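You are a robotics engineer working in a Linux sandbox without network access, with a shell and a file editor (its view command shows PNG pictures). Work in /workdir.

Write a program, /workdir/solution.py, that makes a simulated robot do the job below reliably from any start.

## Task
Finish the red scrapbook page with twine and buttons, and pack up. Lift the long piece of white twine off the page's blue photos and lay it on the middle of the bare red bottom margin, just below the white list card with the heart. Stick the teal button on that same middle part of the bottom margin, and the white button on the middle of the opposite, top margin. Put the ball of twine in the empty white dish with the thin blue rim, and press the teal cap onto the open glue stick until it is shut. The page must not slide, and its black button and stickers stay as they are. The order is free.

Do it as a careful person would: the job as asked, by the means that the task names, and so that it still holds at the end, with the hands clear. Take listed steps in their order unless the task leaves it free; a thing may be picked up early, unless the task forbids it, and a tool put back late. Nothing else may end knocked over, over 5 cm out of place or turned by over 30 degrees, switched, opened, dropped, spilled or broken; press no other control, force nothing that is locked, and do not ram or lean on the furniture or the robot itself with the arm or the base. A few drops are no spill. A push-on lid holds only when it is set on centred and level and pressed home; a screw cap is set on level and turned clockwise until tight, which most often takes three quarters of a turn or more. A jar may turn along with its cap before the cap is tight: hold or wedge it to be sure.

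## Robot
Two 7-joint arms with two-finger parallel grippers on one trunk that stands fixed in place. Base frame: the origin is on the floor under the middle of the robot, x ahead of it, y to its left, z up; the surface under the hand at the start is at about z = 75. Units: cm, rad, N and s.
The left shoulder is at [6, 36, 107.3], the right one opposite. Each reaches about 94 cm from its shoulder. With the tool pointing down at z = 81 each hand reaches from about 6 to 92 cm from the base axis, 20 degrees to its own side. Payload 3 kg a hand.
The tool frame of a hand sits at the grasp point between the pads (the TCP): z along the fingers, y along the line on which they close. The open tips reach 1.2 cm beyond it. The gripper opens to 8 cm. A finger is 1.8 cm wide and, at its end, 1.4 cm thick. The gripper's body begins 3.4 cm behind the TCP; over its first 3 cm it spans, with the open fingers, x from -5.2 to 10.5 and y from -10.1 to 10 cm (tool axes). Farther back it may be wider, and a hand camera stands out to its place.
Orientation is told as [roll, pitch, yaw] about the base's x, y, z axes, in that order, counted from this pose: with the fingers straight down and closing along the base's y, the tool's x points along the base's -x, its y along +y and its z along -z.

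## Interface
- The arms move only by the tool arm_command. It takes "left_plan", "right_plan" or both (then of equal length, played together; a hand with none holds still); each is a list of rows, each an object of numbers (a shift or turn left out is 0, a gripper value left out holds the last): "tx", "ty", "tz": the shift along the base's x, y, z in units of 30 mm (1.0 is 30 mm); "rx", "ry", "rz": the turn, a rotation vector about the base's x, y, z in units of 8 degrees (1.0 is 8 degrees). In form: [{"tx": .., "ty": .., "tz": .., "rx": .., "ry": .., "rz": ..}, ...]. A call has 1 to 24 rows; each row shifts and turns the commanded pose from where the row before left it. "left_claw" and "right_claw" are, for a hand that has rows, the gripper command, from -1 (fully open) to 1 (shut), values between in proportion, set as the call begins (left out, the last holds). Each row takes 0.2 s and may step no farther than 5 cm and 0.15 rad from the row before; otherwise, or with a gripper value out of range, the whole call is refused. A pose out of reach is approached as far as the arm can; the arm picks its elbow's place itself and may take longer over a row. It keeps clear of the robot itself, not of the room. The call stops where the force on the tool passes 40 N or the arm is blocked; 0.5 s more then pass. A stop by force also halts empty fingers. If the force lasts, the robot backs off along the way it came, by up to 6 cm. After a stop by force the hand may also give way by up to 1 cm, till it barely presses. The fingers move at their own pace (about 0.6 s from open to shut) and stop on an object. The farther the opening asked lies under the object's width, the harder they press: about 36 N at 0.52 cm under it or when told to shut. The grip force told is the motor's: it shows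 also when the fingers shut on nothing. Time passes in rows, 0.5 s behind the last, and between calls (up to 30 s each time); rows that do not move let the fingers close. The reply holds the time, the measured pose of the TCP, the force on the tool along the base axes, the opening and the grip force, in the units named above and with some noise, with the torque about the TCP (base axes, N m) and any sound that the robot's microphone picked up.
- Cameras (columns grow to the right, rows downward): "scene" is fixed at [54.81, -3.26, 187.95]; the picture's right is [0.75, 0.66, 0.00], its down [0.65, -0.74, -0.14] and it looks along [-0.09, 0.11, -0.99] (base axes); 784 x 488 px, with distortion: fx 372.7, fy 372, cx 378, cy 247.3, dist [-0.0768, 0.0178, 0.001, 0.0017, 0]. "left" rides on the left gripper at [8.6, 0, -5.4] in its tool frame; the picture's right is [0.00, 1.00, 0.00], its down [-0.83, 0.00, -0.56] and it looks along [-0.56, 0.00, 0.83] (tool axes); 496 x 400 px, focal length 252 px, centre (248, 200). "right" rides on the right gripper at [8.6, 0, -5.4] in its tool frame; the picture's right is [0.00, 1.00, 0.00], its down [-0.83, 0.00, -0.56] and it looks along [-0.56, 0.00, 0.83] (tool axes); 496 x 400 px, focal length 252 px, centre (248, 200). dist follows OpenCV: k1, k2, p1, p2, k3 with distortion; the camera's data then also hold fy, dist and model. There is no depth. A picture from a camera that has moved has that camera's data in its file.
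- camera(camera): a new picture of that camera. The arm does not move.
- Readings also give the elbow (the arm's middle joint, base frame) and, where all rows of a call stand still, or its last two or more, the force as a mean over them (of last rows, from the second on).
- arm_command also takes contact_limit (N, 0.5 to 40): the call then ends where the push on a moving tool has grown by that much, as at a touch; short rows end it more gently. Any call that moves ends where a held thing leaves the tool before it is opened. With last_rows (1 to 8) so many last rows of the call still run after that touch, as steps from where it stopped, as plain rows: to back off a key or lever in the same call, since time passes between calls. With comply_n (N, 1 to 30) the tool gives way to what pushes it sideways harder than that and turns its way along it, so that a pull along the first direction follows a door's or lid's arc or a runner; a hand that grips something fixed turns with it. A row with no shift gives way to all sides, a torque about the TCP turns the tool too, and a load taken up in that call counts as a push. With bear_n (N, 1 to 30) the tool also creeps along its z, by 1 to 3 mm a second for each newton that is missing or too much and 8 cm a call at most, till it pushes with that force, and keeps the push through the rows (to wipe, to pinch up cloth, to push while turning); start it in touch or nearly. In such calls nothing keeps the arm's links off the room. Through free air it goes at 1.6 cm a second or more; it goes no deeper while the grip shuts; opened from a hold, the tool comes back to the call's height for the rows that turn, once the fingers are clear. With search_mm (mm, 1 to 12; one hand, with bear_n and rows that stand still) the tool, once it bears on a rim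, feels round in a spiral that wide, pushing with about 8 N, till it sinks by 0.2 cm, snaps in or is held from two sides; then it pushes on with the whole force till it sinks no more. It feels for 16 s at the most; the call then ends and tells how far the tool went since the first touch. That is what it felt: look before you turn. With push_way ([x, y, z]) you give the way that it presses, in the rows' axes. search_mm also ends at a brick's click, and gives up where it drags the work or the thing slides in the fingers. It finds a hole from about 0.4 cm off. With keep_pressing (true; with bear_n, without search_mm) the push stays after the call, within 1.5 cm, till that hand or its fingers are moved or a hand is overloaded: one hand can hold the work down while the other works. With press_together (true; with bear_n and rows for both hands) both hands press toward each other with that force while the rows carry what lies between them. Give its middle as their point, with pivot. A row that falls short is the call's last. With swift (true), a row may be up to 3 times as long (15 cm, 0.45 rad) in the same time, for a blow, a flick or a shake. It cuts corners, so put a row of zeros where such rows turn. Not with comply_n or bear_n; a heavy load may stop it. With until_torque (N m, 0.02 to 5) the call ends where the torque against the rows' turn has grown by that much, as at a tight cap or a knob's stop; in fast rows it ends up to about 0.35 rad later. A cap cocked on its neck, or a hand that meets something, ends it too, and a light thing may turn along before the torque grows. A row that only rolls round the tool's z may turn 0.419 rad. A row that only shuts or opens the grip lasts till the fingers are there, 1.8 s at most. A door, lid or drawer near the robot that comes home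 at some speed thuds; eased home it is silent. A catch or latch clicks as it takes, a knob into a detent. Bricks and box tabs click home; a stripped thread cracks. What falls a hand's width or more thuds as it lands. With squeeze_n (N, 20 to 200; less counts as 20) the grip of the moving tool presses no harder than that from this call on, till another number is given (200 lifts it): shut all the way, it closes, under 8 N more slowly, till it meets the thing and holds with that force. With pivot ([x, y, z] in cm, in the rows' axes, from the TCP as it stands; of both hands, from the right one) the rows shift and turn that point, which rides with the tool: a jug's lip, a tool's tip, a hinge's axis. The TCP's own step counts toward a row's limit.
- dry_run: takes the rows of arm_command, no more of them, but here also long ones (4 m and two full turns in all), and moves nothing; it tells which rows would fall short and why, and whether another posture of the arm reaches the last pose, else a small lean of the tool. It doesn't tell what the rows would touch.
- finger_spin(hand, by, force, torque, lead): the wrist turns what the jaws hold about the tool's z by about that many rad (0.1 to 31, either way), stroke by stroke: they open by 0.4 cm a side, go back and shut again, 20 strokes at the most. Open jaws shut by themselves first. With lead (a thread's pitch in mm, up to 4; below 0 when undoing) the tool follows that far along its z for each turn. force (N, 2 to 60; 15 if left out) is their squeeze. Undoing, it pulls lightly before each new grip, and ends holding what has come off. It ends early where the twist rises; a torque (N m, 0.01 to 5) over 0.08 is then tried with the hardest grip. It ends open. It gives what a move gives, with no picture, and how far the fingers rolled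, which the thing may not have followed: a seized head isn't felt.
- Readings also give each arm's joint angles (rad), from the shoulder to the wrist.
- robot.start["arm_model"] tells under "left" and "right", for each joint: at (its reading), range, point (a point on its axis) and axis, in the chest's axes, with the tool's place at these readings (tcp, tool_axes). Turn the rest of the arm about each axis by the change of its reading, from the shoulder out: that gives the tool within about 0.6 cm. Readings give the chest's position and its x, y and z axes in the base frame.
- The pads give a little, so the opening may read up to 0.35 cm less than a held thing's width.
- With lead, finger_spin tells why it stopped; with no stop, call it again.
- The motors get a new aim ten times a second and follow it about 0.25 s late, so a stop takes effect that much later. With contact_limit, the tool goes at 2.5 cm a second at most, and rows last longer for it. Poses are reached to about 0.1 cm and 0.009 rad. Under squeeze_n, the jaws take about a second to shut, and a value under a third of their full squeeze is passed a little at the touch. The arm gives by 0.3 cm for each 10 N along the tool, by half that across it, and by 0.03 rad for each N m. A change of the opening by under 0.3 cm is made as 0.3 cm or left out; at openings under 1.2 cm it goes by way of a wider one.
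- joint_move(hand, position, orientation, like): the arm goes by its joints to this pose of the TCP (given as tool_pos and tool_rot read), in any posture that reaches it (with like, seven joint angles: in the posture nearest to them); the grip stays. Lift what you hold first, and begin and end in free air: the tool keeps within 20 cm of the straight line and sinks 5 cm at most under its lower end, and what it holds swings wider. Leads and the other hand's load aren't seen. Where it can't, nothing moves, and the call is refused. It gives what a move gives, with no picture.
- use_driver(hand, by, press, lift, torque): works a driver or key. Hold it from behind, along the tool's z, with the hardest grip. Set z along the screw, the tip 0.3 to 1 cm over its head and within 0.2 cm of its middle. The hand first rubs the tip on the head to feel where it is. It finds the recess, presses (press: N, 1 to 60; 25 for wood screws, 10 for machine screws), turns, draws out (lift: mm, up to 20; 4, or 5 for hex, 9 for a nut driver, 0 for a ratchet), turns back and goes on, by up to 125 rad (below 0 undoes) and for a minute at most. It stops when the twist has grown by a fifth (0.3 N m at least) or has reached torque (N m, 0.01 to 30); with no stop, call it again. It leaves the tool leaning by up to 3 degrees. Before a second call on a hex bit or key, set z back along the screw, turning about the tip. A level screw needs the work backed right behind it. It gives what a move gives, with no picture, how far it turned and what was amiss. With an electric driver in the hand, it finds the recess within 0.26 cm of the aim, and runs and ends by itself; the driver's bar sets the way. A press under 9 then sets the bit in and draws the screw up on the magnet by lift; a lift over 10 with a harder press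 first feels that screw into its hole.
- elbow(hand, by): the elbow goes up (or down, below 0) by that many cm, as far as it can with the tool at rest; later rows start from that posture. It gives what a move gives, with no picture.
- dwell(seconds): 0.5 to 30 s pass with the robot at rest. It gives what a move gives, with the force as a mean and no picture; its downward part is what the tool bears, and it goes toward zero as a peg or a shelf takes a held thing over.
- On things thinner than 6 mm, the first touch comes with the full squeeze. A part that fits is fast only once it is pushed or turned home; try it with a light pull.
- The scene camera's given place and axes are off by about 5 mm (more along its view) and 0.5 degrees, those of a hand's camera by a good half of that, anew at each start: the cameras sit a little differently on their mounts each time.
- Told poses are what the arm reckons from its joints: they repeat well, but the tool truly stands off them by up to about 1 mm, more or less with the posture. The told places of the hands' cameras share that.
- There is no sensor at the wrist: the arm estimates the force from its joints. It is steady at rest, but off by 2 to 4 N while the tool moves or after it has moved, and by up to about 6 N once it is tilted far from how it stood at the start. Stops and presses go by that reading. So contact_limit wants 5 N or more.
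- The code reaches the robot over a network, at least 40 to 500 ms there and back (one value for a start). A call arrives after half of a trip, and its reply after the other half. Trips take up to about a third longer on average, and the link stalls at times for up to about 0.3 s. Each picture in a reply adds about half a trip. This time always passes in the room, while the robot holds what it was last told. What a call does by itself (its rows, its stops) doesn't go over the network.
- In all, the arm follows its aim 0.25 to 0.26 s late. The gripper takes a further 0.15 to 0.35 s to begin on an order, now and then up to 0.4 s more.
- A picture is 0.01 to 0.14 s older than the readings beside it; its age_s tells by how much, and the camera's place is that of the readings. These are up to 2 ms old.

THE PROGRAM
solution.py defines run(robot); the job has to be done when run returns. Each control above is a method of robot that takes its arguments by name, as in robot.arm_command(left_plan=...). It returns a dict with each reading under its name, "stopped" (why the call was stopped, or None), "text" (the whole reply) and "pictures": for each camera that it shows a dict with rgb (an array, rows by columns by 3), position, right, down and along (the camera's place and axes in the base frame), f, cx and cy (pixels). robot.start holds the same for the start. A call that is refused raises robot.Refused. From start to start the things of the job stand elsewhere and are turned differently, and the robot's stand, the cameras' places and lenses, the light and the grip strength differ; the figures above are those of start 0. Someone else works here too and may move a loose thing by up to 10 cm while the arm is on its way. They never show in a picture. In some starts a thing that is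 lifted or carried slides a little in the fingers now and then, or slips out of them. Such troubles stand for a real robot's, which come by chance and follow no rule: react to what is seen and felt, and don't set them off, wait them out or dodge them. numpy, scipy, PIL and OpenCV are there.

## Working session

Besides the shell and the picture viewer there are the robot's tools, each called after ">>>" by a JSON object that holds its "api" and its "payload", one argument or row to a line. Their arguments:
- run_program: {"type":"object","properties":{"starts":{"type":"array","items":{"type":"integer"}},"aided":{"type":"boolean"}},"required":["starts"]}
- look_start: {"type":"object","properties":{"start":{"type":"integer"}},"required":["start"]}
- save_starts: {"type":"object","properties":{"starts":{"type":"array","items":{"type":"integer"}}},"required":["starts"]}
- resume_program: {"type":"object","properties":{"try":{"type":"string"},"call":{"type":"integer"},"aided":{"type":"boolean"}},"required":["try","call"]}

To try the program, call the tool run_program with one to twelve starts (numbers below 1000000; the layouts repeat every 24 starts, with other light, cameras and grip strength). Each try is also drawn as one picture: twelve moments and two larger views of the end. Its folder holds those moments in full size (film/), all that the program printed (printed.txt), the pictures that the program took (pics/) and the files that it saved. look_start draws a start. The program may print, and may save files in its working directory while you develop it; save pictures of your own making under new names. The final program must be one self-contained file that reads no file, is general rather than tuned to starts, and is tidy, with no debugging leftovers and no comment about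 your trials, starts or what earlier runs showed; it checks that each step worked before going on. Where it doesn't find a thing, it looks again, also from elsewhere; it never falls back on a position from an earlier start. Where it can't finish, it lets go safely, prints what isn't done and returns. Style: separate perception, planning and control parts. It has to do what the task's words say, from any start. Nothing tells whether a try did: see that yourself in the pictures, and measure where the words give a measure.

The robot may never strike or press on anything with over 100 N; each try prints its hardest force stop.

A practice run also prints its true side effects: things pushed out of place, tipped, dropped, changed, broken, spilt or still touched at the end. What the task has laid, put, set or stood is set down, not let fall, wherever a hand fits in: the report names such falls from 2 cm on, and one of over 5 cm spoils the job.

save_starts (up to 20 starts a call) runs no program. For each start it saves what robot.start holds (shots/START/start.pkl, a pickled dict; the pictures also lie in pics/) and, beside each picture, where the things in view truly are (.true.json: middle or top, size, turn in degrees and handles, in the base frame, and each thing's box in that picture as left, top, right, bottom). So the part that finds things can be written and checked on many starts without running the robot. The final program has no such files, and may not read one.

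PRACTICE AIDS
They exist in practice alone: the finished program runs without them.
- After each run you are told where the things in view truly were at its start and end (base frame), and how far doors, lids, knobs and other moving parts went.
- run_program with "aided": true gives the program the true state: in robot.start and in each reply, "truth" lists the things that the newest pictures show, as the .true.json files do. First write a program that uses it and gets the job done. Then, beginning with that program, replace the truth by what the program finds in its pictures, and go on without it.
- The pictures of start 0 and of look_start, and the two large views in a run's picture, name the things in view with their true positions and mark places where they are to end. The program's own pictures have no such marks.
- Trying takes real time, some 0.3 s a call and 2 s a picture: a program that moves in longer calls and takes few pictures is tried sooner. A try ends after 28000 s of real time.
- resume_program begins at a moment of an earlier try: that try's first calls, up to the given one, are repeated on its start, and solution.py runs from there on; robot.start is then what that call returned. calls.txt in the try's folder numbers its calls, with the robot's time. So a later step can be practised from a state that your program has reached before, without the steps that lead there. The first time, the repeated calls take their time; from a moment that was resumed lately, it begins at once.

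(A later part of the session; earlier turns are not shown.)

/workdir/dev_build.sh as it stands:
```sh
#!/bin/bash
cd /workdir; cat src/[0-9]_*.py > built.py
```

```bash
cd /workdir && cat src/5_job.py
```

```text
# ======================================================================================
# The job
# ======================================================================================

class Job:
    """Keeps what is known of the table, and does the steps."""

    TRIES = 4
    NUDGES = 3
    SURVEY = {"left": ((38, 45), (54, 45), (54, 18), (44, 30), (37, 14)),       # places to look down on
              "right": ((38, -8), (54, -8), (54, -32), (45, -20), (38, -32))}

    def __init__(self, robot):
        self.arms = {side: Arm(robot, side) for side in ("left", "right")}
        self.reaches = {side: arm.reach for side, arm in self.arms.items()}
        self.working = None     # the arm that is not at rest
        self.held = None        # the name of the thing in its hand, and the pose that picked it
        self.places = {}        # where each loose thing was last seen
        self.page = None
        self.page_home = None   # where its middle was first seen
        self.earlier = {}       # charts of parts of the page from before the twine was moved
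        self.twine = None       # the twine's line as last seen
        self.laid = {}          # how each button was brought to its margin
        self.bumps = []         # where a button did not lie flat
        self.pressed = set()    # the stick and the buttons, once they are pressed
        self.survey_shifts = itertools.cycle(((0, 0), (-5, 7), (4, -7), (9, 5)))
        self.spot_choices = itertools.cycle(range(3))

    # ---- getting about

    def use(self, side):
        """Gives that arm, with the other one out of its way."""
        if self.working is not self.arms[side]:
            self.rest()
        self.working = self.arms[side]
        return self.working

    def rest(self):
        for arm in self.arms.values():
            if distance(arm.aim.xyz, arm.reach.rest_pose().xyz) > 2:
                arm.go_to_rest()
        self.working = None

    def arm_for(self, xy):
        if self.working and self.working.reach.side * xy[1] > -10:
            return self.working
        return self.use("left" if xy[1] > 5 else "right")

    def obstacles(self, *without):
        tops = {"ball": DISH_FLOOR + SIZES["ball"].height}
        if "cap" not in self.places:
            tops["stick"] = TABLE + CAP_SEAT + SIZES["cap"].height
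        return [Obstacle(xy, SIZES[name].radius + 0.1, tops.get(name, TABLE + SIZES[name].height))
                for name, xy in self.places.items() if name not in without]

    def foot(self, name):
        """The middle of a thing's underside, where it was last seen."""
        xy = self.places[name]
        if name == "ball" and distance(xy, self.places.get("dish", np.inf)) < 3:
            return at(xy, DISH_FLOOR)
        return at(xy, self.page.level(xy) if self.page else TABLE)

    # ---- looking

    def look_down_on(self, xy, height, arm=None, along=None):
        arm = arm or self.arm_for(xy)
        arm.travel(arm.reach.viewpoint(xy, height, along))
        if arm.opening < OPEN - 0.5:
            arm.grip(OPEN)
        return arm.look()

    def survey(self):
        """Views of the near part of the table, each time from elsewhere. They calibrate the cameras."""
        views, shift = [], next(self.survey_shifts)
        for side, stands in self.SURVEY.items():
            arm, pictures = self.use(side), []
            arm.grip(OPEN)
            for xy in stands:
                arm.travel(arm.reach.viewpoint(np.add(xy, shift), 30))
                pictures.append(arm.picture())
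            arm.camera.calibrate(pictures)
            views += [View(picture, arm.camera, OPEN) for picture in pictures]
        return views

    def note(self, names, views):
        """Notes where the views show these things."""
        for name in names:
            self.places.pop(name, None)
            if name in ("stick", "cap") and "teal button" in self.places:       # it has their colour
                radius, height = SIZES["teal button"]
                for view in views:
                    view.hide(cylinder(self.foot("teal button"), radius + 0.3, 0.0, height))
            xy = most_agreed([s for view in views for s in find(name, view, view.origin[:2], 28)])
            if xy is not None:
                self.places[name] = xy

    def search(self, name):
        """Looks for a thing round where it was last seen, and then all over."""
        if name in self.places:
            last = self.places[name]
            self.note([name], [self.look_down_on(np.maximum(last + offset, (28, -np.inf)), 26)
                               for offset in ((-4, 0), (3, 7), (3, -7))])
        if name not in self.places:
            self.note([name], self.survey())
        if name not in self.places:
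            raise Trouble(f"the {name} is not to be seen")

    def inspect(self, name):
        """Gives a thing's sighting from close above, and searches for it if it is not there."""
        for _ in range(3):
            if name in self.places:
                aside = (3, 6) if name == "stick" else (0, 0)       # its glue hides its neck from above
                view = self.look_down_on(self.places[name] + aside, 21)
                seen = find(name, view, self.places[name], 3.0, self.foot(name)[2])
                if seen:
                    self.places[name] = seen[0].xy
                    return seen[0]
            self.search(name)
        raise Trouble(f"the {name} does not show from close by")

    def page_view(self, page, patch):
        arm = self.use(twine_side(self.reaches, page))
        return self.look_down_on(page.place(patch.middle), 18, arm, page.angle)

    def locate_page(self):
        """Finds the page from high above, and then its exact place from close by."""
        near = np.array([68.0, 0.0])
        for offset in ((0, 0), (0, 0), (-6, 4), (-6, -4), (0, 18), (0, -18)):
            overview = self.look_down_on(near + offset, 40)
            middle, page = find_page(overview)
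            if page:
                break
            near = near if middle is None else middle
        else:
            raise Trouble("the page is not to be seen")
        view = self.page_view(page, BOTTOM_MARGIN)
        shift = drift(*(page_chart(each, page, BOTTOM_MARGIN) for each in (view, overview)))
        if shift is None:
            raise Trouble("the page does not show from close by")
        self.page = Page(page.place(shift), page.angle)
        if self.page_home is None:
            self.page_home = self.page.middle
            self.earlier["margin"] = page_chart(view, self.page, BOTTOM_MARGIN)
        return view

    def track_page(self):
        """Makes sure of the page's place. Gives a view of its bottom margin."""
        if self.page is None:
            return self.locate_page()
        view = self.page_view(self.page, BOTTOM_MARGIN)
        shift = drift(page_chart(view, self.page, BOTTOM_MARGIN), self.earlier["margin"])
        if shift is None:
            return self.locate_page()
        self.page = Page(self.page.place(shift), self.page.angle)
        return view

    def page_has_stayed(self):
        self.track_page()
        return distance(self.page.middle, self.page_home) < 1.0

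    # ---- picking, carrying and setting down

    def choose_transfer(self, name, transfers):
        """Gives the first of these ways that an arm can go, with its hand open over the thing."""
        for transfer in transfers[:5]:
            arm = self.use(transfer.side)
            arm.grip(GRASPS[name].opening)
            hover = transfer.pick.raised(HOVER[name])
            try:
                arm.travel(hover)
            except OutOfReach:
                self.rest()
                continue
            above = transfer.place.at_height(SAFE_HEIGHT)
            if arm.reaches(transfer.pick, hover, *arm.reach.swing(hover, above), transfer.place):
                return transfer
        raise Trouble(f"no hand can take the {name} to its place")

    def approach(self, name, spots, target=None, tilts=UPRIGHT):
        """Hovers over a thing till two looks agree on its place. Gives the way to take it."""
        transfer, steady = None, False
        for _ in range(10):
            if name not in self.places:
                self.search(name)
            if transfer is None:
                transfers = plan_transfers(self.reaches, name, self.foot(name), spots, tilts,
                                           self.obstacles(name), self.obstacles(name, target))
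                transfer, steady = self.choose_transfer(name, transfers), False
            arm, expected = self.working, self.places[name]
            seen = find(name, arm.look(), expected, 2.0, self.foot(name)[2])
            if not seen:
                self.search(name)
                transfer = None
                continue
            self.places[name], shift = seen[0].xy, seen[0].xy - expected
            transfer = transfer._replace(pick=transfer.pick.shifted(shift))
            if steady and np.linalg.norm(shift) < 0.15:
                return transfer
            arm.travel(transfer.pick.raised(HOVER[name]))
            transfer, steady = transfer if np.linalg.norm(shift) < 1 else None, True
        raise Trouble(f"the {name} was not seen at rest")

    def holds(self, name):
        return abs(self.working.opening - GRASPS[name].width) < 0.25 * GRASPS[name].width

    def pick_up(self, name, transfer, target=None):
        """Takes the thing under the hand and carries it over its place."""
        arm, pick = self.working, transfer.pick
        if name.endswith("button"):
            arm.descend(pick.raised(1.0))
            touch = arm.lower_to_touch(pick.xyz[2] - 0.6)
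            if touch is None or touch > pick.xyz[2] + 0.25:
                raise Trouble(f"the fingertips did not come down beside the {name}")
            arm.back_off(TIP_GAP)
        else:
            arm.descend(pick)
        arm.grip(0.0, GRASPS[name].squeeze)
        if not self.holds(name):
            raise Trouble(f"the fingers shut to {arm.opening:.1f} cm, not on the {name}")
        self.held = name, pick
        self.carry(transfer.place, target)

    def carry(self, goal, target=None):
        arm, (name, pick) = self.working, self.held
        route = carry_route(arm.reach, name, arm.aim, goal, pick, self.obstacles(name, target))
        arm.move(route[0], pace=arm.SLOW)
        if self.holds(name):
            arm.move(*route[1:], pace=arm.CARRY)
        if not self.holds(name):
            raise Trouble(f"the {name} slipped out of the fingers")

    def set_down(self, height):
        """Lowers the held thing till it bears, which is expected at that height of the TCP."""
        arm = self.working
        if arm.aim.xyz[2] > height + 2.5:
            arm.descend(arm.aim.at_height(height + 2.0))
        touch = arm.lower_to_touch(height - 2.0)
        if touch is None:
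            raise Trouble(f"the {self.held[0]} met nothing to stand on")
        return touch

    def let_go(self):
        arm, (name, _) = self.working, self.held
        if name.endswith("button"):
            arm.back_off(0.22)      # a fingertip that bears on the page or the twine would drag it
            arm.grip(arm.opening + 1.0)
        else:
            arm.grip(GRASPS[name].opening)
        self.held, self.places[name] = None, arm.aim.xyz[:2]
        arm.back_off(HOVER[name])

    def put_back(self):
        """Sets down what the hand still holds, where it was picked up."""
        if self.held and self.holds(self.held[0]):
            pick = self.held[1]
            self.carry(pick)
            self.set_down(pick.xyz[2])
            self.let_go()

    def withdraw(self):
        """Lets go, low over what is under the hand, and takes the hand up."""
        arm = self.working
        if arm is None:
            return
        if self.held:
            if self.holds(self.held[0]):
                arm.lower_to_touch(self.held[1].xyz[2] - 0.5)
            self.places[self.held[0]], self.held = arm.aim.xyz[:2], None
        arm.grip(min(arm.opening + 1.0, OPEN))
        arm.back_off(max(SAFE_HEIGHT - arm.aim.xyz[2], 1.0))

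    # ---- things that have slipped and landed wrong way up

    def room_near(self, name):
        """Spots where there is room to turn a thing, other ones each time."""
        if self.page is None:
            self.locate_page()
        return free_spots(self.page, self.obstacles(name), self.places[name], next(self.spot_choices))

    def mouth_of(self, cap):
        """The heading of the fallen cap's open end."""
        stands = [(cap.xy + 12 * heading(end + aside), end)
                  for end in (cap.angle, cap.angle + np.pi) for aside in (-0.4, 0.4)]
        for xy, end in sorted(stands, key=lambda stand: abs(stand[0][0] - 45)):     # easy reach first
            view = self.look_down_on(xy, 21, along=end + np.pi / 2)
            for seen in find("cap", view, cap.xy, 1.0):
                hollow = hollowness(view, at(seen.xy, TABLE + SIZES["cap"].radius), at(heading(end), 0.0))
                if seen.score > 0.8 and hollow is not None:
                    return end if hollow > HOLLOW else end + np.pi
        raise Trouble("the ends of the fallen cap do not show")

    def turn(self, name, seen):
        """Turns the cap by a quarter. Turns a button on to its rim, and drags it till it tips over."""
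        spots = self.room_near(name)
        if seen.angle is None:
            transfer = self.approach(name, spots, tilts=[TURNING[::-1] if name == "cap" else TURNING])
        else:
            transfer = self.choose_transfer(name, plan_rightings(
                self.reaches, self.foot(name), self.mouth_of(seen), spots, self.obstacles(name)))
        self.pick_up(name, transfer)
        self.set_down(transfer.place.xyz[2])
        if name.endswith("button"):
            self.working.drag(-SIZES[name].radius * heading(transfer.place.yaw), 12.0)
        self.let_go()

    def set_right(self, name):
        """Makes sure that the cap or a button is right way up."""
        for _ in range(self.TRIES):
            seen = self.inspect(name)
            if seen.angle is None and not seen.upturned:
                return
            self.turn(name, seen)
        raise Trouble(f"the {name} does not come right way up")

    # ---- the ball

    def ball_is_packed(self):
        if "ball" not in self.places:
            return False
        for aside in ((0, 0), (4, 2)):
            view = self.look_down_on(self.places["ball"] + aside, 24)
            for dish in find_dish(view, self.places["ball"], 11, least_seen=0.6, empty=False):
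                for ball in find("ball", view, dish.xy, 2.0, DISH_FLOOR):
                    self.places.update(dish=dish.xy, ball=ball.xy)
                    return True
        return False

    def pack_ball(self):
        self.inspect("dish")
        transfer = self.approach("ball", [Spot(at(self.places["dish"], DISH_FLOOR))], "dish")
        self.pick_up("ball", transfer, "dish")
        arm = self.working
        view = arm.look()
        ball = arm.aim.xyz + transfer.goal - transfer.place.xyz
        view.hide(cylinder(ball, SIZES["ball"].radius, 0.5, SIZES["ball"].height - 0.5))
        seen = find_dish(view, ball[:2], 3.0, least_seen=0.3)
        if not seen:
            raise Trouble("the dish is not under the ball")
        self.places["dish"] = seen[0].xy
        arm.travel(arm.aim.shifted(seen[0].xy - ball[:2]))
        self.set_down(transfer.place.xyz[2])
        self.let_go()

    # ---- the glue stick

    def stick_is_shut(self):
        if "stick" not in self.pressed:
            return False
        for aside in ((3, 6), (3, -6)):
            view = self.look_down_on(self.places["stick"] + aside, 24)
            for stick in find_upright(SHUT_STICK_SHAPE, view, self.places["stick"], 11):
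                if stick.score > 0.75:
                    self.places["stick"] = stick.xy
                    return True
        return False

    def line_up_cap(self):
        """Brings the held cap close over the stick. Gives the hand's pose with the cap home."""
        arm, foot = self.working, -CAP_HOLD * UP
        for count in range(8):
            view = arm.look()
            cap = find_held_cap(view, view.tcp + foot)
            if cap is None:
                raise Trouble("the cap does not show between the fingers")
            foot = cap - view.tcp
            view.hide(cylinder(cap, SIZES["cap"].radius + 0.05, 0.0, SIZES["cap"].height))
            seen = find("stick", view, cap[:2], 3.0)
            if not seen:
                raise Trouble("the stick is not under the cap")
            self.places["stick"] = seen[0].xy
            miss = seen[0].xy - cap[:2]
            home = arm.aim.over(view.tcp[:2] + miss).at_height(TABLE + CAP_SEAT - foot[2])
            if count and np.linalg.norm(miss) < 0.06 + 0.03 * count:
                return home
            arm.travel(home.raised(SIZES["stick"].height - CAP_SEAT + 1.3))
        raise Trouble("the cap did not come to rest over the stick")

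    def slide_cap_on(self, home):
        """Lowers the cap over the stick's neck; where its rim catches, again a little aside."""
        arm, seat = self.working, home.xyz[2]
        for aside in np.vstack([np.zeros((2, 2)), 0.1 * compass(6), 0.18 * compass(8)]):
            touch = arm.lower_to_touch(seat - 0.5)
            if touch is None or touch > seat + 1.7:
                break
            if touch < seat + 0.7:
                return
            arm.back_off(0.4)
            arm.move(home.shifted(aside).at_height(touch + 0.4), pace=arm.SLOW)
        raise Trouble("the cap did not go over the neck of the stick")

    def shut_stick(self):
        self.pressed.discard("stick")
        self.set_right("cap")
        self.inspect("stick")
        transfer = self.approach("cap", [Spot(at(self.places["stick"], TABLE + CAP_SEAT))], "stick")
        self.pick_up("cap", transfer, "stick")
        arm = self.working
        home = self.line_up_cap()
        self.slide_cap_on(home)
        if arm.press(15.0) > home.xyz[2] + 0.3:
            raise Trouble("the cap did not go home")
        arm.back_off(0.35)
        self.let_go()
        self.places.pop("cap")
        self.pressed.add("stick")

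    # ---- the twine

    def find_twine(self):
        """Looks for the twine where the page has changed, and else on the photos."""
        self.twine = None
        view = self.track_page()
        if "photos" in self.earlier:
            chart = page_chart(view, self.page, BOTTOM_MARGIN)
            self.twine = find_laid_twine(chart, self.earlier["margin"])
        if self.twine is None:
            view = self.page_view(self.page, PHOTOS)
            chart = page_chart(view, self.page, PHOTOS)
            if "photos" in self.earlier:
                self.twine = find_laid_twine(chart, self.earlier["photos"])
            if self.twine is None:
                self.twine = find_twine_on_photos(view, self.page)
            self.earlier.setdefault("photos", chart)
        if self.twine is None:
            raise Trouble("the twine is not to be seen")
        return self.twine

    def pinch(self, pose):
        """Takes the twine between the fingertips."""
        arm = self.working
        arm.travel(pose.raised(2.5))
        arm.grip(PINCH_OPENING)
        arm.descend(pose.raised(0.7))
        touch = arm.lower_to_touch(pose.xyz[2] - 0.5)
        if touch is None or touch > pose.xyz[2] + 0.3:
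            raise Trouble("the fingertips did not come down beside the twine")
        arm.grip(0.0)

    def release_twine(self):
        self.working.grip(PINCH_OPENING)
        self.working.back_off(3.0)

    def carry_twine(self):
        """Lifts the twine whole and lays it along the bottom margin."""
        arm = self.working
        way = plan_lay(arm.reach, self.page, self.twine, self.obstacles())
        if way is None:
            raise Trouble("the fingers do not get at the twine")
        pinch, over, *laying = way
        self.pinch(pinch)
        arm.move(pinch.at_height(over.xyz[2]), pace=1.5)
        arm.move(over, pace=arm.CARRY)
        arm.move(*laying, pace=arm.SLOW)
        self.release_twine()

    def nudge_twine(self, start, goal):
        """Moves a part of the twine a little way, close above the page."""
        self.pinch(start)
        self.working.move(start.raised(0.5), goal.raised(0.5), goal.raised(0.25), pace=0.4)
        self.release_twine()

    def twine_is_laid(self):
        twine = self.find_twine()
        return twine_is_on_margin(self.page, twine, share=0.5, depth=0.5)

    def lay_twine(self):
        self.find_twine()
        self.carry_twine()
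        for _ in range(self.NUDGES):
            twine = self.find_twine()
            if twine_is_tidy(self.page, twine) or self.page.outside(BOTTOM_MARGIN, twine).mean() > 1.0:
                return
            way = plan_nudge(self.working.reach, self.page, twine, self.obstacles())
            if way is None:
                return
            self.nudge_twine(*way)

    # ---- the buttons

    def button_lies_on(self, name, margin):
        """Looks for a button where it was laid, and tells whether it is on its margin."""
        if name not in self.laid:
            return False
        transfer = self.laid[name]
        arm = self.use(transfer.side)
        for height in (HOVER[name], HOVER[name] + 4):
            arm.travel(transfer.place.raised(height))
            arm.grip(GRASPS[name].opening)
            seen = find(name, arm.look(), transfer.goal[:2], 3.0, PAGE_TOP)
            if seen:
                self.places[name] = seen[0].xy
                return self.page.outside(margin, seen[0].xy) < -0.2 and not seen[0].upturned
        return False

    def button_is_stuck(self, name, margin):
        return name in self.pressed and self.button_lies_on(name, margin)

    def lay_button(self, name, margin):
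        self.set_right(name)
        if margin is TOP_MARGIN:
            spots = top_margin_spots(self.page)
        else:
            xy, _ = button_spot(self.page, self.bumps + ([] if self.twine is None else list(self.twine)))
            spots = [Spot(at(xy, PAGE_TOP), yaw=self.page.angle)]
        transfer = self.approach(name, spots)
        self.pick_up(name, transfer)
        self.set_down(transfer.place.xyz[2])
        self.let_go()
        self.laid[name] = transfer

    def stick_button(self, name, margin):
        self.pressed.discard(name)
        if self.page is None:
            self.locate_page()
        if not self.button_lies_on(name, margin):
            self.laid.pop(name, None)
            self.lay_button(name, margin)
            if not self.button_lies_on(name, margin):
                raise Trouble(f"the {name} does not lie on its margin")
        arm = self.working
        face = at(self.places[name], PAGE_TOP + SIZES[name].height)
        top = fingertips_on(face, arm.aim.yaw, arm.aim.tilt)
        arm.grip(0.0)
        arm.descend(top.raised(1.0))
        if arm.lower_to_touch(top.xyz[2] - 0.8) is None:
            raise Trouble(f"the fingertips did not meet the {name}")
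        height = arm.press(10.0)
        arm.back_off(4.0)
        if height > top.xyz[2] + 0.15:
            self.bumps.append(self.places[name])
            del self.laid[name]
            raise Trouble(f"the {name} does not lie flat")
        self.pressed.add(name)

    # ---- all of it

    def safely(self, aim, action):
        """Gives what an action gives, or False after trouble, with the hands made safe."""
        try:
            return action()
        except Trouble as trouble:
            print(f"To {aim}: {trouble}.")
        for remedy in (self.put_back, self.withdraw, self.rest):
            try:
                remedy()
            except Trouble as trouble:
                print(f"In getting clear: {trouble}.")
        return False

    def attempt(self, aim, do, is_done):
        """Does a step till it is seen to be done. Tells whether it is."""
        for _ in range(self.TRIES):
            self.safely(aim, do)
            if self.safely(aim, is_done):
                return True
        return False

    def run(self):
        steps = [("put the ball in the dish", self.pack_ball, self.ball_is_packed),
                 ("shut the glue stick", self.shut_stick, self.stick_is_shut),
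                 ("lay the twine", self.lay_twine, self.twine_is_laid)]
        steps += [(f"stick on the {name}", partial(self.stick_button, name, margin),
                   partial(self.button_is_stuck, name, margin))
                  for name, margin in (("teal button", BOTTOM_MARGIN), ("white button", TOP_MARGIN))]
        self.safely("look over the table", lambda: self.note(SIZES, self.survey()))
        for step in steps:
            self.attempt(*step)
        undone = [aim for aim, do, is_done in steps[::-1]
                  if not (self.safely(aim, is_done) or self.attempt(aim, do, is_done))]
        if not self.safely("check the page", self.page_has_stayed):
            undone.append("keep the page from sliding")
        self.safely("take the hands away", self.rest)
        print("Not done: " + "; ".join(undone) + "." if undone else "All done.")


def run(robot):
    Job(robot).run()
```

```bash
cd /workdir && cat src/0_head.py src/4_control.py && ./dev_build.sh && awk 'length>105' built.py && cat dev_res.py && cat dev_t3.py
```

```text
"""Finish the scrapbook page with twine and buttons, and pack up.

The file has four parts: perception (pictures to places), planning (places to hand poses),
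control (poses to arm commands) and the job, which uses the three step by step.
Lengths are in cm, angles in rad, and all places are in the robot's base frame.
"""
import itertools
from collections import namedtuple
from functools import partial

import cv2
import numpy as np
from scipy.linalg import null_space
from scipy.optimize import least_squares
from scipy.spatial.transform import Rotation

TABLE = 75.0            # height of the table top
TIP = 1.2               # the fingertips reach this far beyond the TCP
OPEN = 8.0              # widest opening of a gripper
UP = np.array([0.0, 0.0, 1.0])

Size = namedtuple("Size", "radius height")
SIZES = {
    "teal button": Size(1.15, 0.55),
    "white button": Size(1.5, 0.55),
    "ball": Size(3.6, 6.6),
    "dish": Size(5.5, 2.4),
    "stick": Size(1.2, 8.2),
    "cap": Size(1.22, 3.5),
}
CAP_SEAT = 6.2          # height of the stick's collar, on which the shut cap sits
CAP_BEVEL = 0.06        # the rounded edge of the cap's top
DISH_FLOOR = TABLE + 0.8
PAGE_TOP = TABLE + 0.05
TWINE_LENGTH = 22.0
TRACE_STEP = 0.2        # between the points of the twine's line

# Parts of the page, in its own axes (toward its top, toward its left) from its middle.
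Patch = namedtuple("Patch", "middle half")
PAGE_HALF = 15.25
LIST_CARD = Patch(np.array([-4.8, 2.0]), np.array([5.1, 3.7]))
PHOTOS = Patch(np.array([-0.5, -7.5]), np.array([9.5, 3.5]))
PHOTO_MAT = Patch(np.array([-0.9, -8.8]), np.array([10.3, 6.45]))
BOTTOM_MARGIN = Patch(np.array([-12.95, 1.3]), np.array([2.2, 5.5]))
TOP_MARGIN = Patch(np.array([13.15, -2.25]), np.array([1.6, 6.0]))
LAYERS = [(Patch(np.zeros(2), np.full(2, PAGE_HALF)), PAGE_TOP), (LIST_CARD, TABLE + 0.2),
          (PHOTO_MAT, TABLE + 0.4)]
KEEP_OFF = [Patch(np.array([-0.05, -11.2]), np.array([2.1, 2.7])),      # the ticket sticker
            Patch(np.array([-7.8, 4.0]), np.array([1.6, 1.6])),         # the black button
            Patch(np.array([-5.4, 5.6]), np.array([2.3, 4.9]))]         # the short piece of twine


def at(xy, height):
    """The point, or points, at that height over xy."""
    xy = np.asarray(xy, float)[..., :2]
    return np.concatenate([xy, np.full(xy.shape[:-1] + (1,), height)], axis=-1)


def heading(angle):
    """The level unit vector, or vectors, of that angle."""
    return np.stack([np.cos(angle), np.sin(angle)], axis=-1)


def distance(a, b):
    return np.linalg.norm(np.asarray(a, float) - np.asarray(b, float), axis=-1)


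def wrapped(angle):
    return (angle + np.pi) % (2 * np.pi) - np.pi


def compass(count):
    """So many level unit vectors, evenly spread."""
    return heading(np.arange(count) * 2 * np.pi / count)


def square_grid(middle, half, step):
    """Places a step apart, up to `half` from the middle along x and y."""
    count = round(half / step)
    return np.asarray(middle) + step * np.mgrid[-count:count + 1, -count:count + 1].reshape(2, -1).T


def cylinder(foot, radius, low, high):
    """Points on the two rims of an upright cylinder, at those heights over its foot."""
    return foot + np.vstack([at(radius * compass(32), height) for height in (low, high)])


def tool_axes(rotation):
    """The tool's x, y and z (columns) for an orientation as the robot counts it."""
    return rotation.as_matrix() @ np.diag([-1.0, 1.0, -1.0])


# ======================================================================================
# Control
# ======================================================================================

class Trouble(Exception):
    """A step did not go as planned; it may be tried again."""


class OutOfReach(Trouble):
    """A hand fell short of its pose without meeting anything."""


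class Arm:
    """One arm with its gripper and camera.

    Rows are steps from the pose last commanded, so the arm keeps `base`, where it takes that
    pose to be. `aim` is where the hand is meant to be.
    """

    FAST, CARRY, SLOW, CREEP = 4.5, 2.0, 0.7, 0.07      # cm a row

    def __init__(self, robot, side):
        self.robot, self.side, self.reading = robot, side, robot.start
        model = robot.start["arm_model"][side]
        self.reach = Reach(np.add(robot.start["chest position"], model["point"][0]), model["range"][-1])
        self.easy_posture = model["at"]
        self.aim = self._rebase()
        seat = self.aim.xyz + tool_axes(self.base_rotation) @ HandCamera.SEAT
        self.camera = HandCamera(np.array(robot.start["pictures"][side]["position"]) - seat)

    def read(self, name):
        return np.array(self.reading[f"{self.side}_{name}"], float)

    @property
    def opening(self):
        return float(self.read("grip_width"))

    def _rebase(self):
        """Goes on from the pose that the arm reads, and gives it."""
        self.base_rotation = Rotation.from_euler("xyz", self.read("tool_rot"))
        matrix = self.base_rotation.as_matrix()
        yaw, tilt = np.arctan2(-matrix[0, 1], matrix[1, 1]), np.arctan2(-matrix[2, 0], matrix[2, 2])
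        self.base = self.reach.unwound(Pose(self.read("tool_pos"), yaw, tilt))
        return self.base

    def _steps(self, poses, pace, turn):
        return [step for a, b in zip((self.base, *poses), poses) for step in a.steps_to(b, pace, turn)]

    def _rows(self, steps):
        rows, xyz, rotation = [], self.base.xyz, self.base_rotation
        for pose in steps:
            shift = (pose.xyz - xyz) / 3
            spin = np.degrees((pose.rotation * rotation.inv()).as_rotvec()) / 8
            rows.append(dict(zip(("tx", "ty", "tz", "rx", "ry", "rz"), map(float, (*shift, *spin)))))
            xyz, rotation = pose.xyz, pose.rotation
        return rows

    def _call(self, control, **arguments):
        try:
            return control(**arguments)
        except self.robot.Refused as refusal:
            raise Trouble(f"the robot refused: {refusal}") from refusal

    def _command(self, rows, **options):
        self.reading = self._call(self.robot.arm_command, **{f"{self.side}_plan": rows}, **options)
        return self.reading["stopped"]

    def _follow(self, poses, pace, rest, **options):
        """Plays the rows through these poses. Gives why it was stopped on the way, or None."""
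        steps = self._steps(poses, pace, 0.14 if pace >= self.CARRY else 0.08) + [poses[-1]] * rest
        for first in range(0, len(steps), 24):
            part = steps[first:first + 24]
            stopped = self._command(self._rows(part), **options)
            if stopped or distance(self.read("tool_pos"), part[-1].xyz) > 1.5:
                self.aim = self._rebase()
                return stopped
            self.aim, self.base, self.base_rotation = part[-1], part[-1], part[-1].rotation
        return None

    def reaches(self, *poses):
        """Whether the arm can go through these poses from where it is."""
        rows = self._rows(self._steps(poses, 40.0, 0.7)[:24])
        return "fall short" not in self._call(self.robot.dry_run, **{f"{self.side}_plan": rows})["text"]

    def move(self, *poses, pace=FAST, **options):
        """Moves through poses in free air, and settles at the last."""
        stopped = self._follow(poses, pace, 2, **options)
        stands, goal = self._rebase(), poses[-1]
        if stopped:
            raise Trouble(f"the {self.side} hand was {stopped}")
        askew = (self.base_rotation * goal.rotation.inv()).magnitude()
        if distance(stands.xyz, goal.xyz) > 0.5 or askew > 0.05:
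            self.aim = stands
            raise OutOfReach(f"the {self.side} hand did not get to {np.round(goal.xyz, 1)}")

    def travel(self, goal):
        """Goes to a pose; unless that is close, by way of the safe height."""
        start = self.aim
        if distance(start.xyz, goal.xyz) < 1.5 and abs(goal.yaw - start.yaw) < 0.1:
            return self.move(goal, pace=self.SLOW)
        up, over = (pose.at_height(max(pose.xyz[2], SAFE_HEIGHT)) for pose in (start, goal))
        return self.move(up, *self.reach.swing(up, over), goal)

    def descend(self, pose):
        """Goes down to a pose among things, ready to stop at a touch."""
        self.move(pose, pace=0.4, contact_limit=8.0)

    def lower_to_touch(self, lowest):
        """Creeps down till it touches. Gives the TCP's height then, or None."""
        stopped = self._follow([self.aim.at_height(lowest)], self.CREEP, 0, contact_limit=5.0)
        return float(self.aim.xyz[2]) if stopped else None

    def press(self, force):
        """Presses straight down for a moment on what it touches. Gives the TCP's height then."""
        self._command([{}] * 8, bear_n=force, push_way=[0.0, 0.0, -1.0])
        self.aim = self._rebase()
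        return float(self.aim.xyz[2])

    def drag(self, shift, force):
        """Bears down on what it holds, with the lightest grip, and moves so far along the table."""
        self.grip(0.0, 20)
        self._follow([self.aim.shifted(shift)], 0.1, 1, bear_n=force, push_way=[0.0, 0.0, -1.0])
        self.aim = self._rebase()
        self.back_off(0.03 * force)

    def back_off(self, height):
        """Rises by about so much after a touch or a push."""
        self._follow([self.aim.raised(height)], self.SLOW, 2)
        self.aim = self._rebase()

    def go_to_rest(self):
        """Goes to the pose of rest; from a twisted posture, by the joints."""
        rest = self.reach.rest_pose()
        try:
            self.travel(rest)
            if abs(self.read("joint angles")[2] - self.easy_posture[2]) < 1.0:
                return
        except OutOfReach:
            self.back_off(max(rest.xyz[2] - self.aim.xyz[2], 0.5))
        self.reading = self._call(self.robot.joint_move, hand=self.side, position=rest.xyz.tolist(),
                                  orientation=[0.0, 0.0, 0.0], like=self.easy_posture)
        self.aim = self._rebase()

    def grip(self, opening, squeeze=200):
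        """Sets the fingers and gives the opening that they come to."""
        self._command([{}], squeeze_n=squeeze, **{f"{self.side}_claw": float(1 - 2 * opening / OPEN)})
        return self.opening

    def picture(self):
        return self._call(self.robot.camera, camera=self.side)["pictures"][self.side]

    def look(self):
        return View(self.picture(), self.camera, self.opening)


    return [Part(Rotation.from_euler("yz", [np.pi / 2, angle]).apply(rims) + (TABLE + radius) * UP, True)]
    if (view.origin - end) @ way < 0.3 * distance(view.origin, end) or not sample(view.clear, rings).all():
                hollow = hollowness(view, at(seen.xy, TABLE + SIZES["cap"].radius), at(heading(end), 0.0))
"""Resume harness: a Job with the cameras of an earlier unaided run."""
import sys,pickle,json,traceback,numpy as np,cv2
import built as B, dev_run
from dev_wig import Fake
np.set_printoptions(precision=2,suppress=True,linewidth=200)
def prepare(name):
    from dev_upic import URun
    pickle.dump(URun(name).cam,open(f'/workdir/data/cam_{name}.pkl','wb'))
def job(robot,name,places):
    spy=dev_run.Spy(Fake(robot)); j=B.Job(spy); cams=pickle.load(open(f'/workdir/data/cam_{name}.pkl','rb'))
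    for s,a in j.arms.items(): a.camera=cams[s]
    j.places={k:np.array(v,float) for k,v in places.items()}; j.spy=spy
    j.working=next((a for a in j.arms.values() if B.distance(a.aim.xyz,a.reach.rest_pose().xyz)>2),None)
    return j
def truth(j,side='right'):
    return {t['name']:t for t in j.spy.camera(camera=side).get('truth') or []}
if __name__=='__main__':
    for n in sys.argv[1:]: prepare(n)
import built as B, numpy as np, pickle
np.set_printoptions(precision=2,suppress=True)
class R: start=pickle.load(open('shots/0/start.pkl','rb'))
j=B.Job(R); j.page=B.Page((69.6,3),np.radians(-5))
def roll(r,p):
    f=p.axes[:,2]; fl=p.xyz-20.7*f-r.shoulder; a=fl-(fl@f)*f; w=fl-8.8*a/np.linalg.norm(a)
    st,lv=np.linalg.norm(w),np.linalg.norm(w[:2]); c=(st**2+r.FOREARM**2-r.UPPER_ARM**2)/(2*st*r.FOREARM); pit=np.arctan2(w[2],lv)-np.arccos(min(c,1))-r.KINK
    fa=np.append(np.cos(pit)*w[:2]/lv,np.sin(pit)); x,y=fa@p.axes[:,:2]; return np.arctan2(-y,-x)
for name,pl in (('teal button',{'teal button':(25.3,2.7),'white button':(27,-17.4),'ball':(37.3,19.1),'dish':(43.9,51.7),'stick':(38.3,-18.4)}),('teal button',{'teal button':(28.4,13.2),'white button':(45.9,8.5),'ball':(36.6,11.9),'dish':(37.6,47),'stick':(35.7,-15)}),('teal button',{'teal button':(28.4,6),'white button':(33,-15),'ball':(30,29),'dish':(34.6,45),'stick':(29,-25)})):
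  j.places={k:np.array(v) for k,v in pl.items()}
  for k in range(3):
    for t in B.plan_transfers(j.reaches,name,j.foot(name),j.room_near(name),[B.TURNING],j.obstacles(name),j.obstacles(name)):
        r=j.reaches[t.side]; print(k,t.side,*['%s turn %.2f roll %.2f |'%(p.xyz[:2],p.yaw-r.azimuth(p.xyz),roll(r,p)) for p in (t.pick,t.place)])
```

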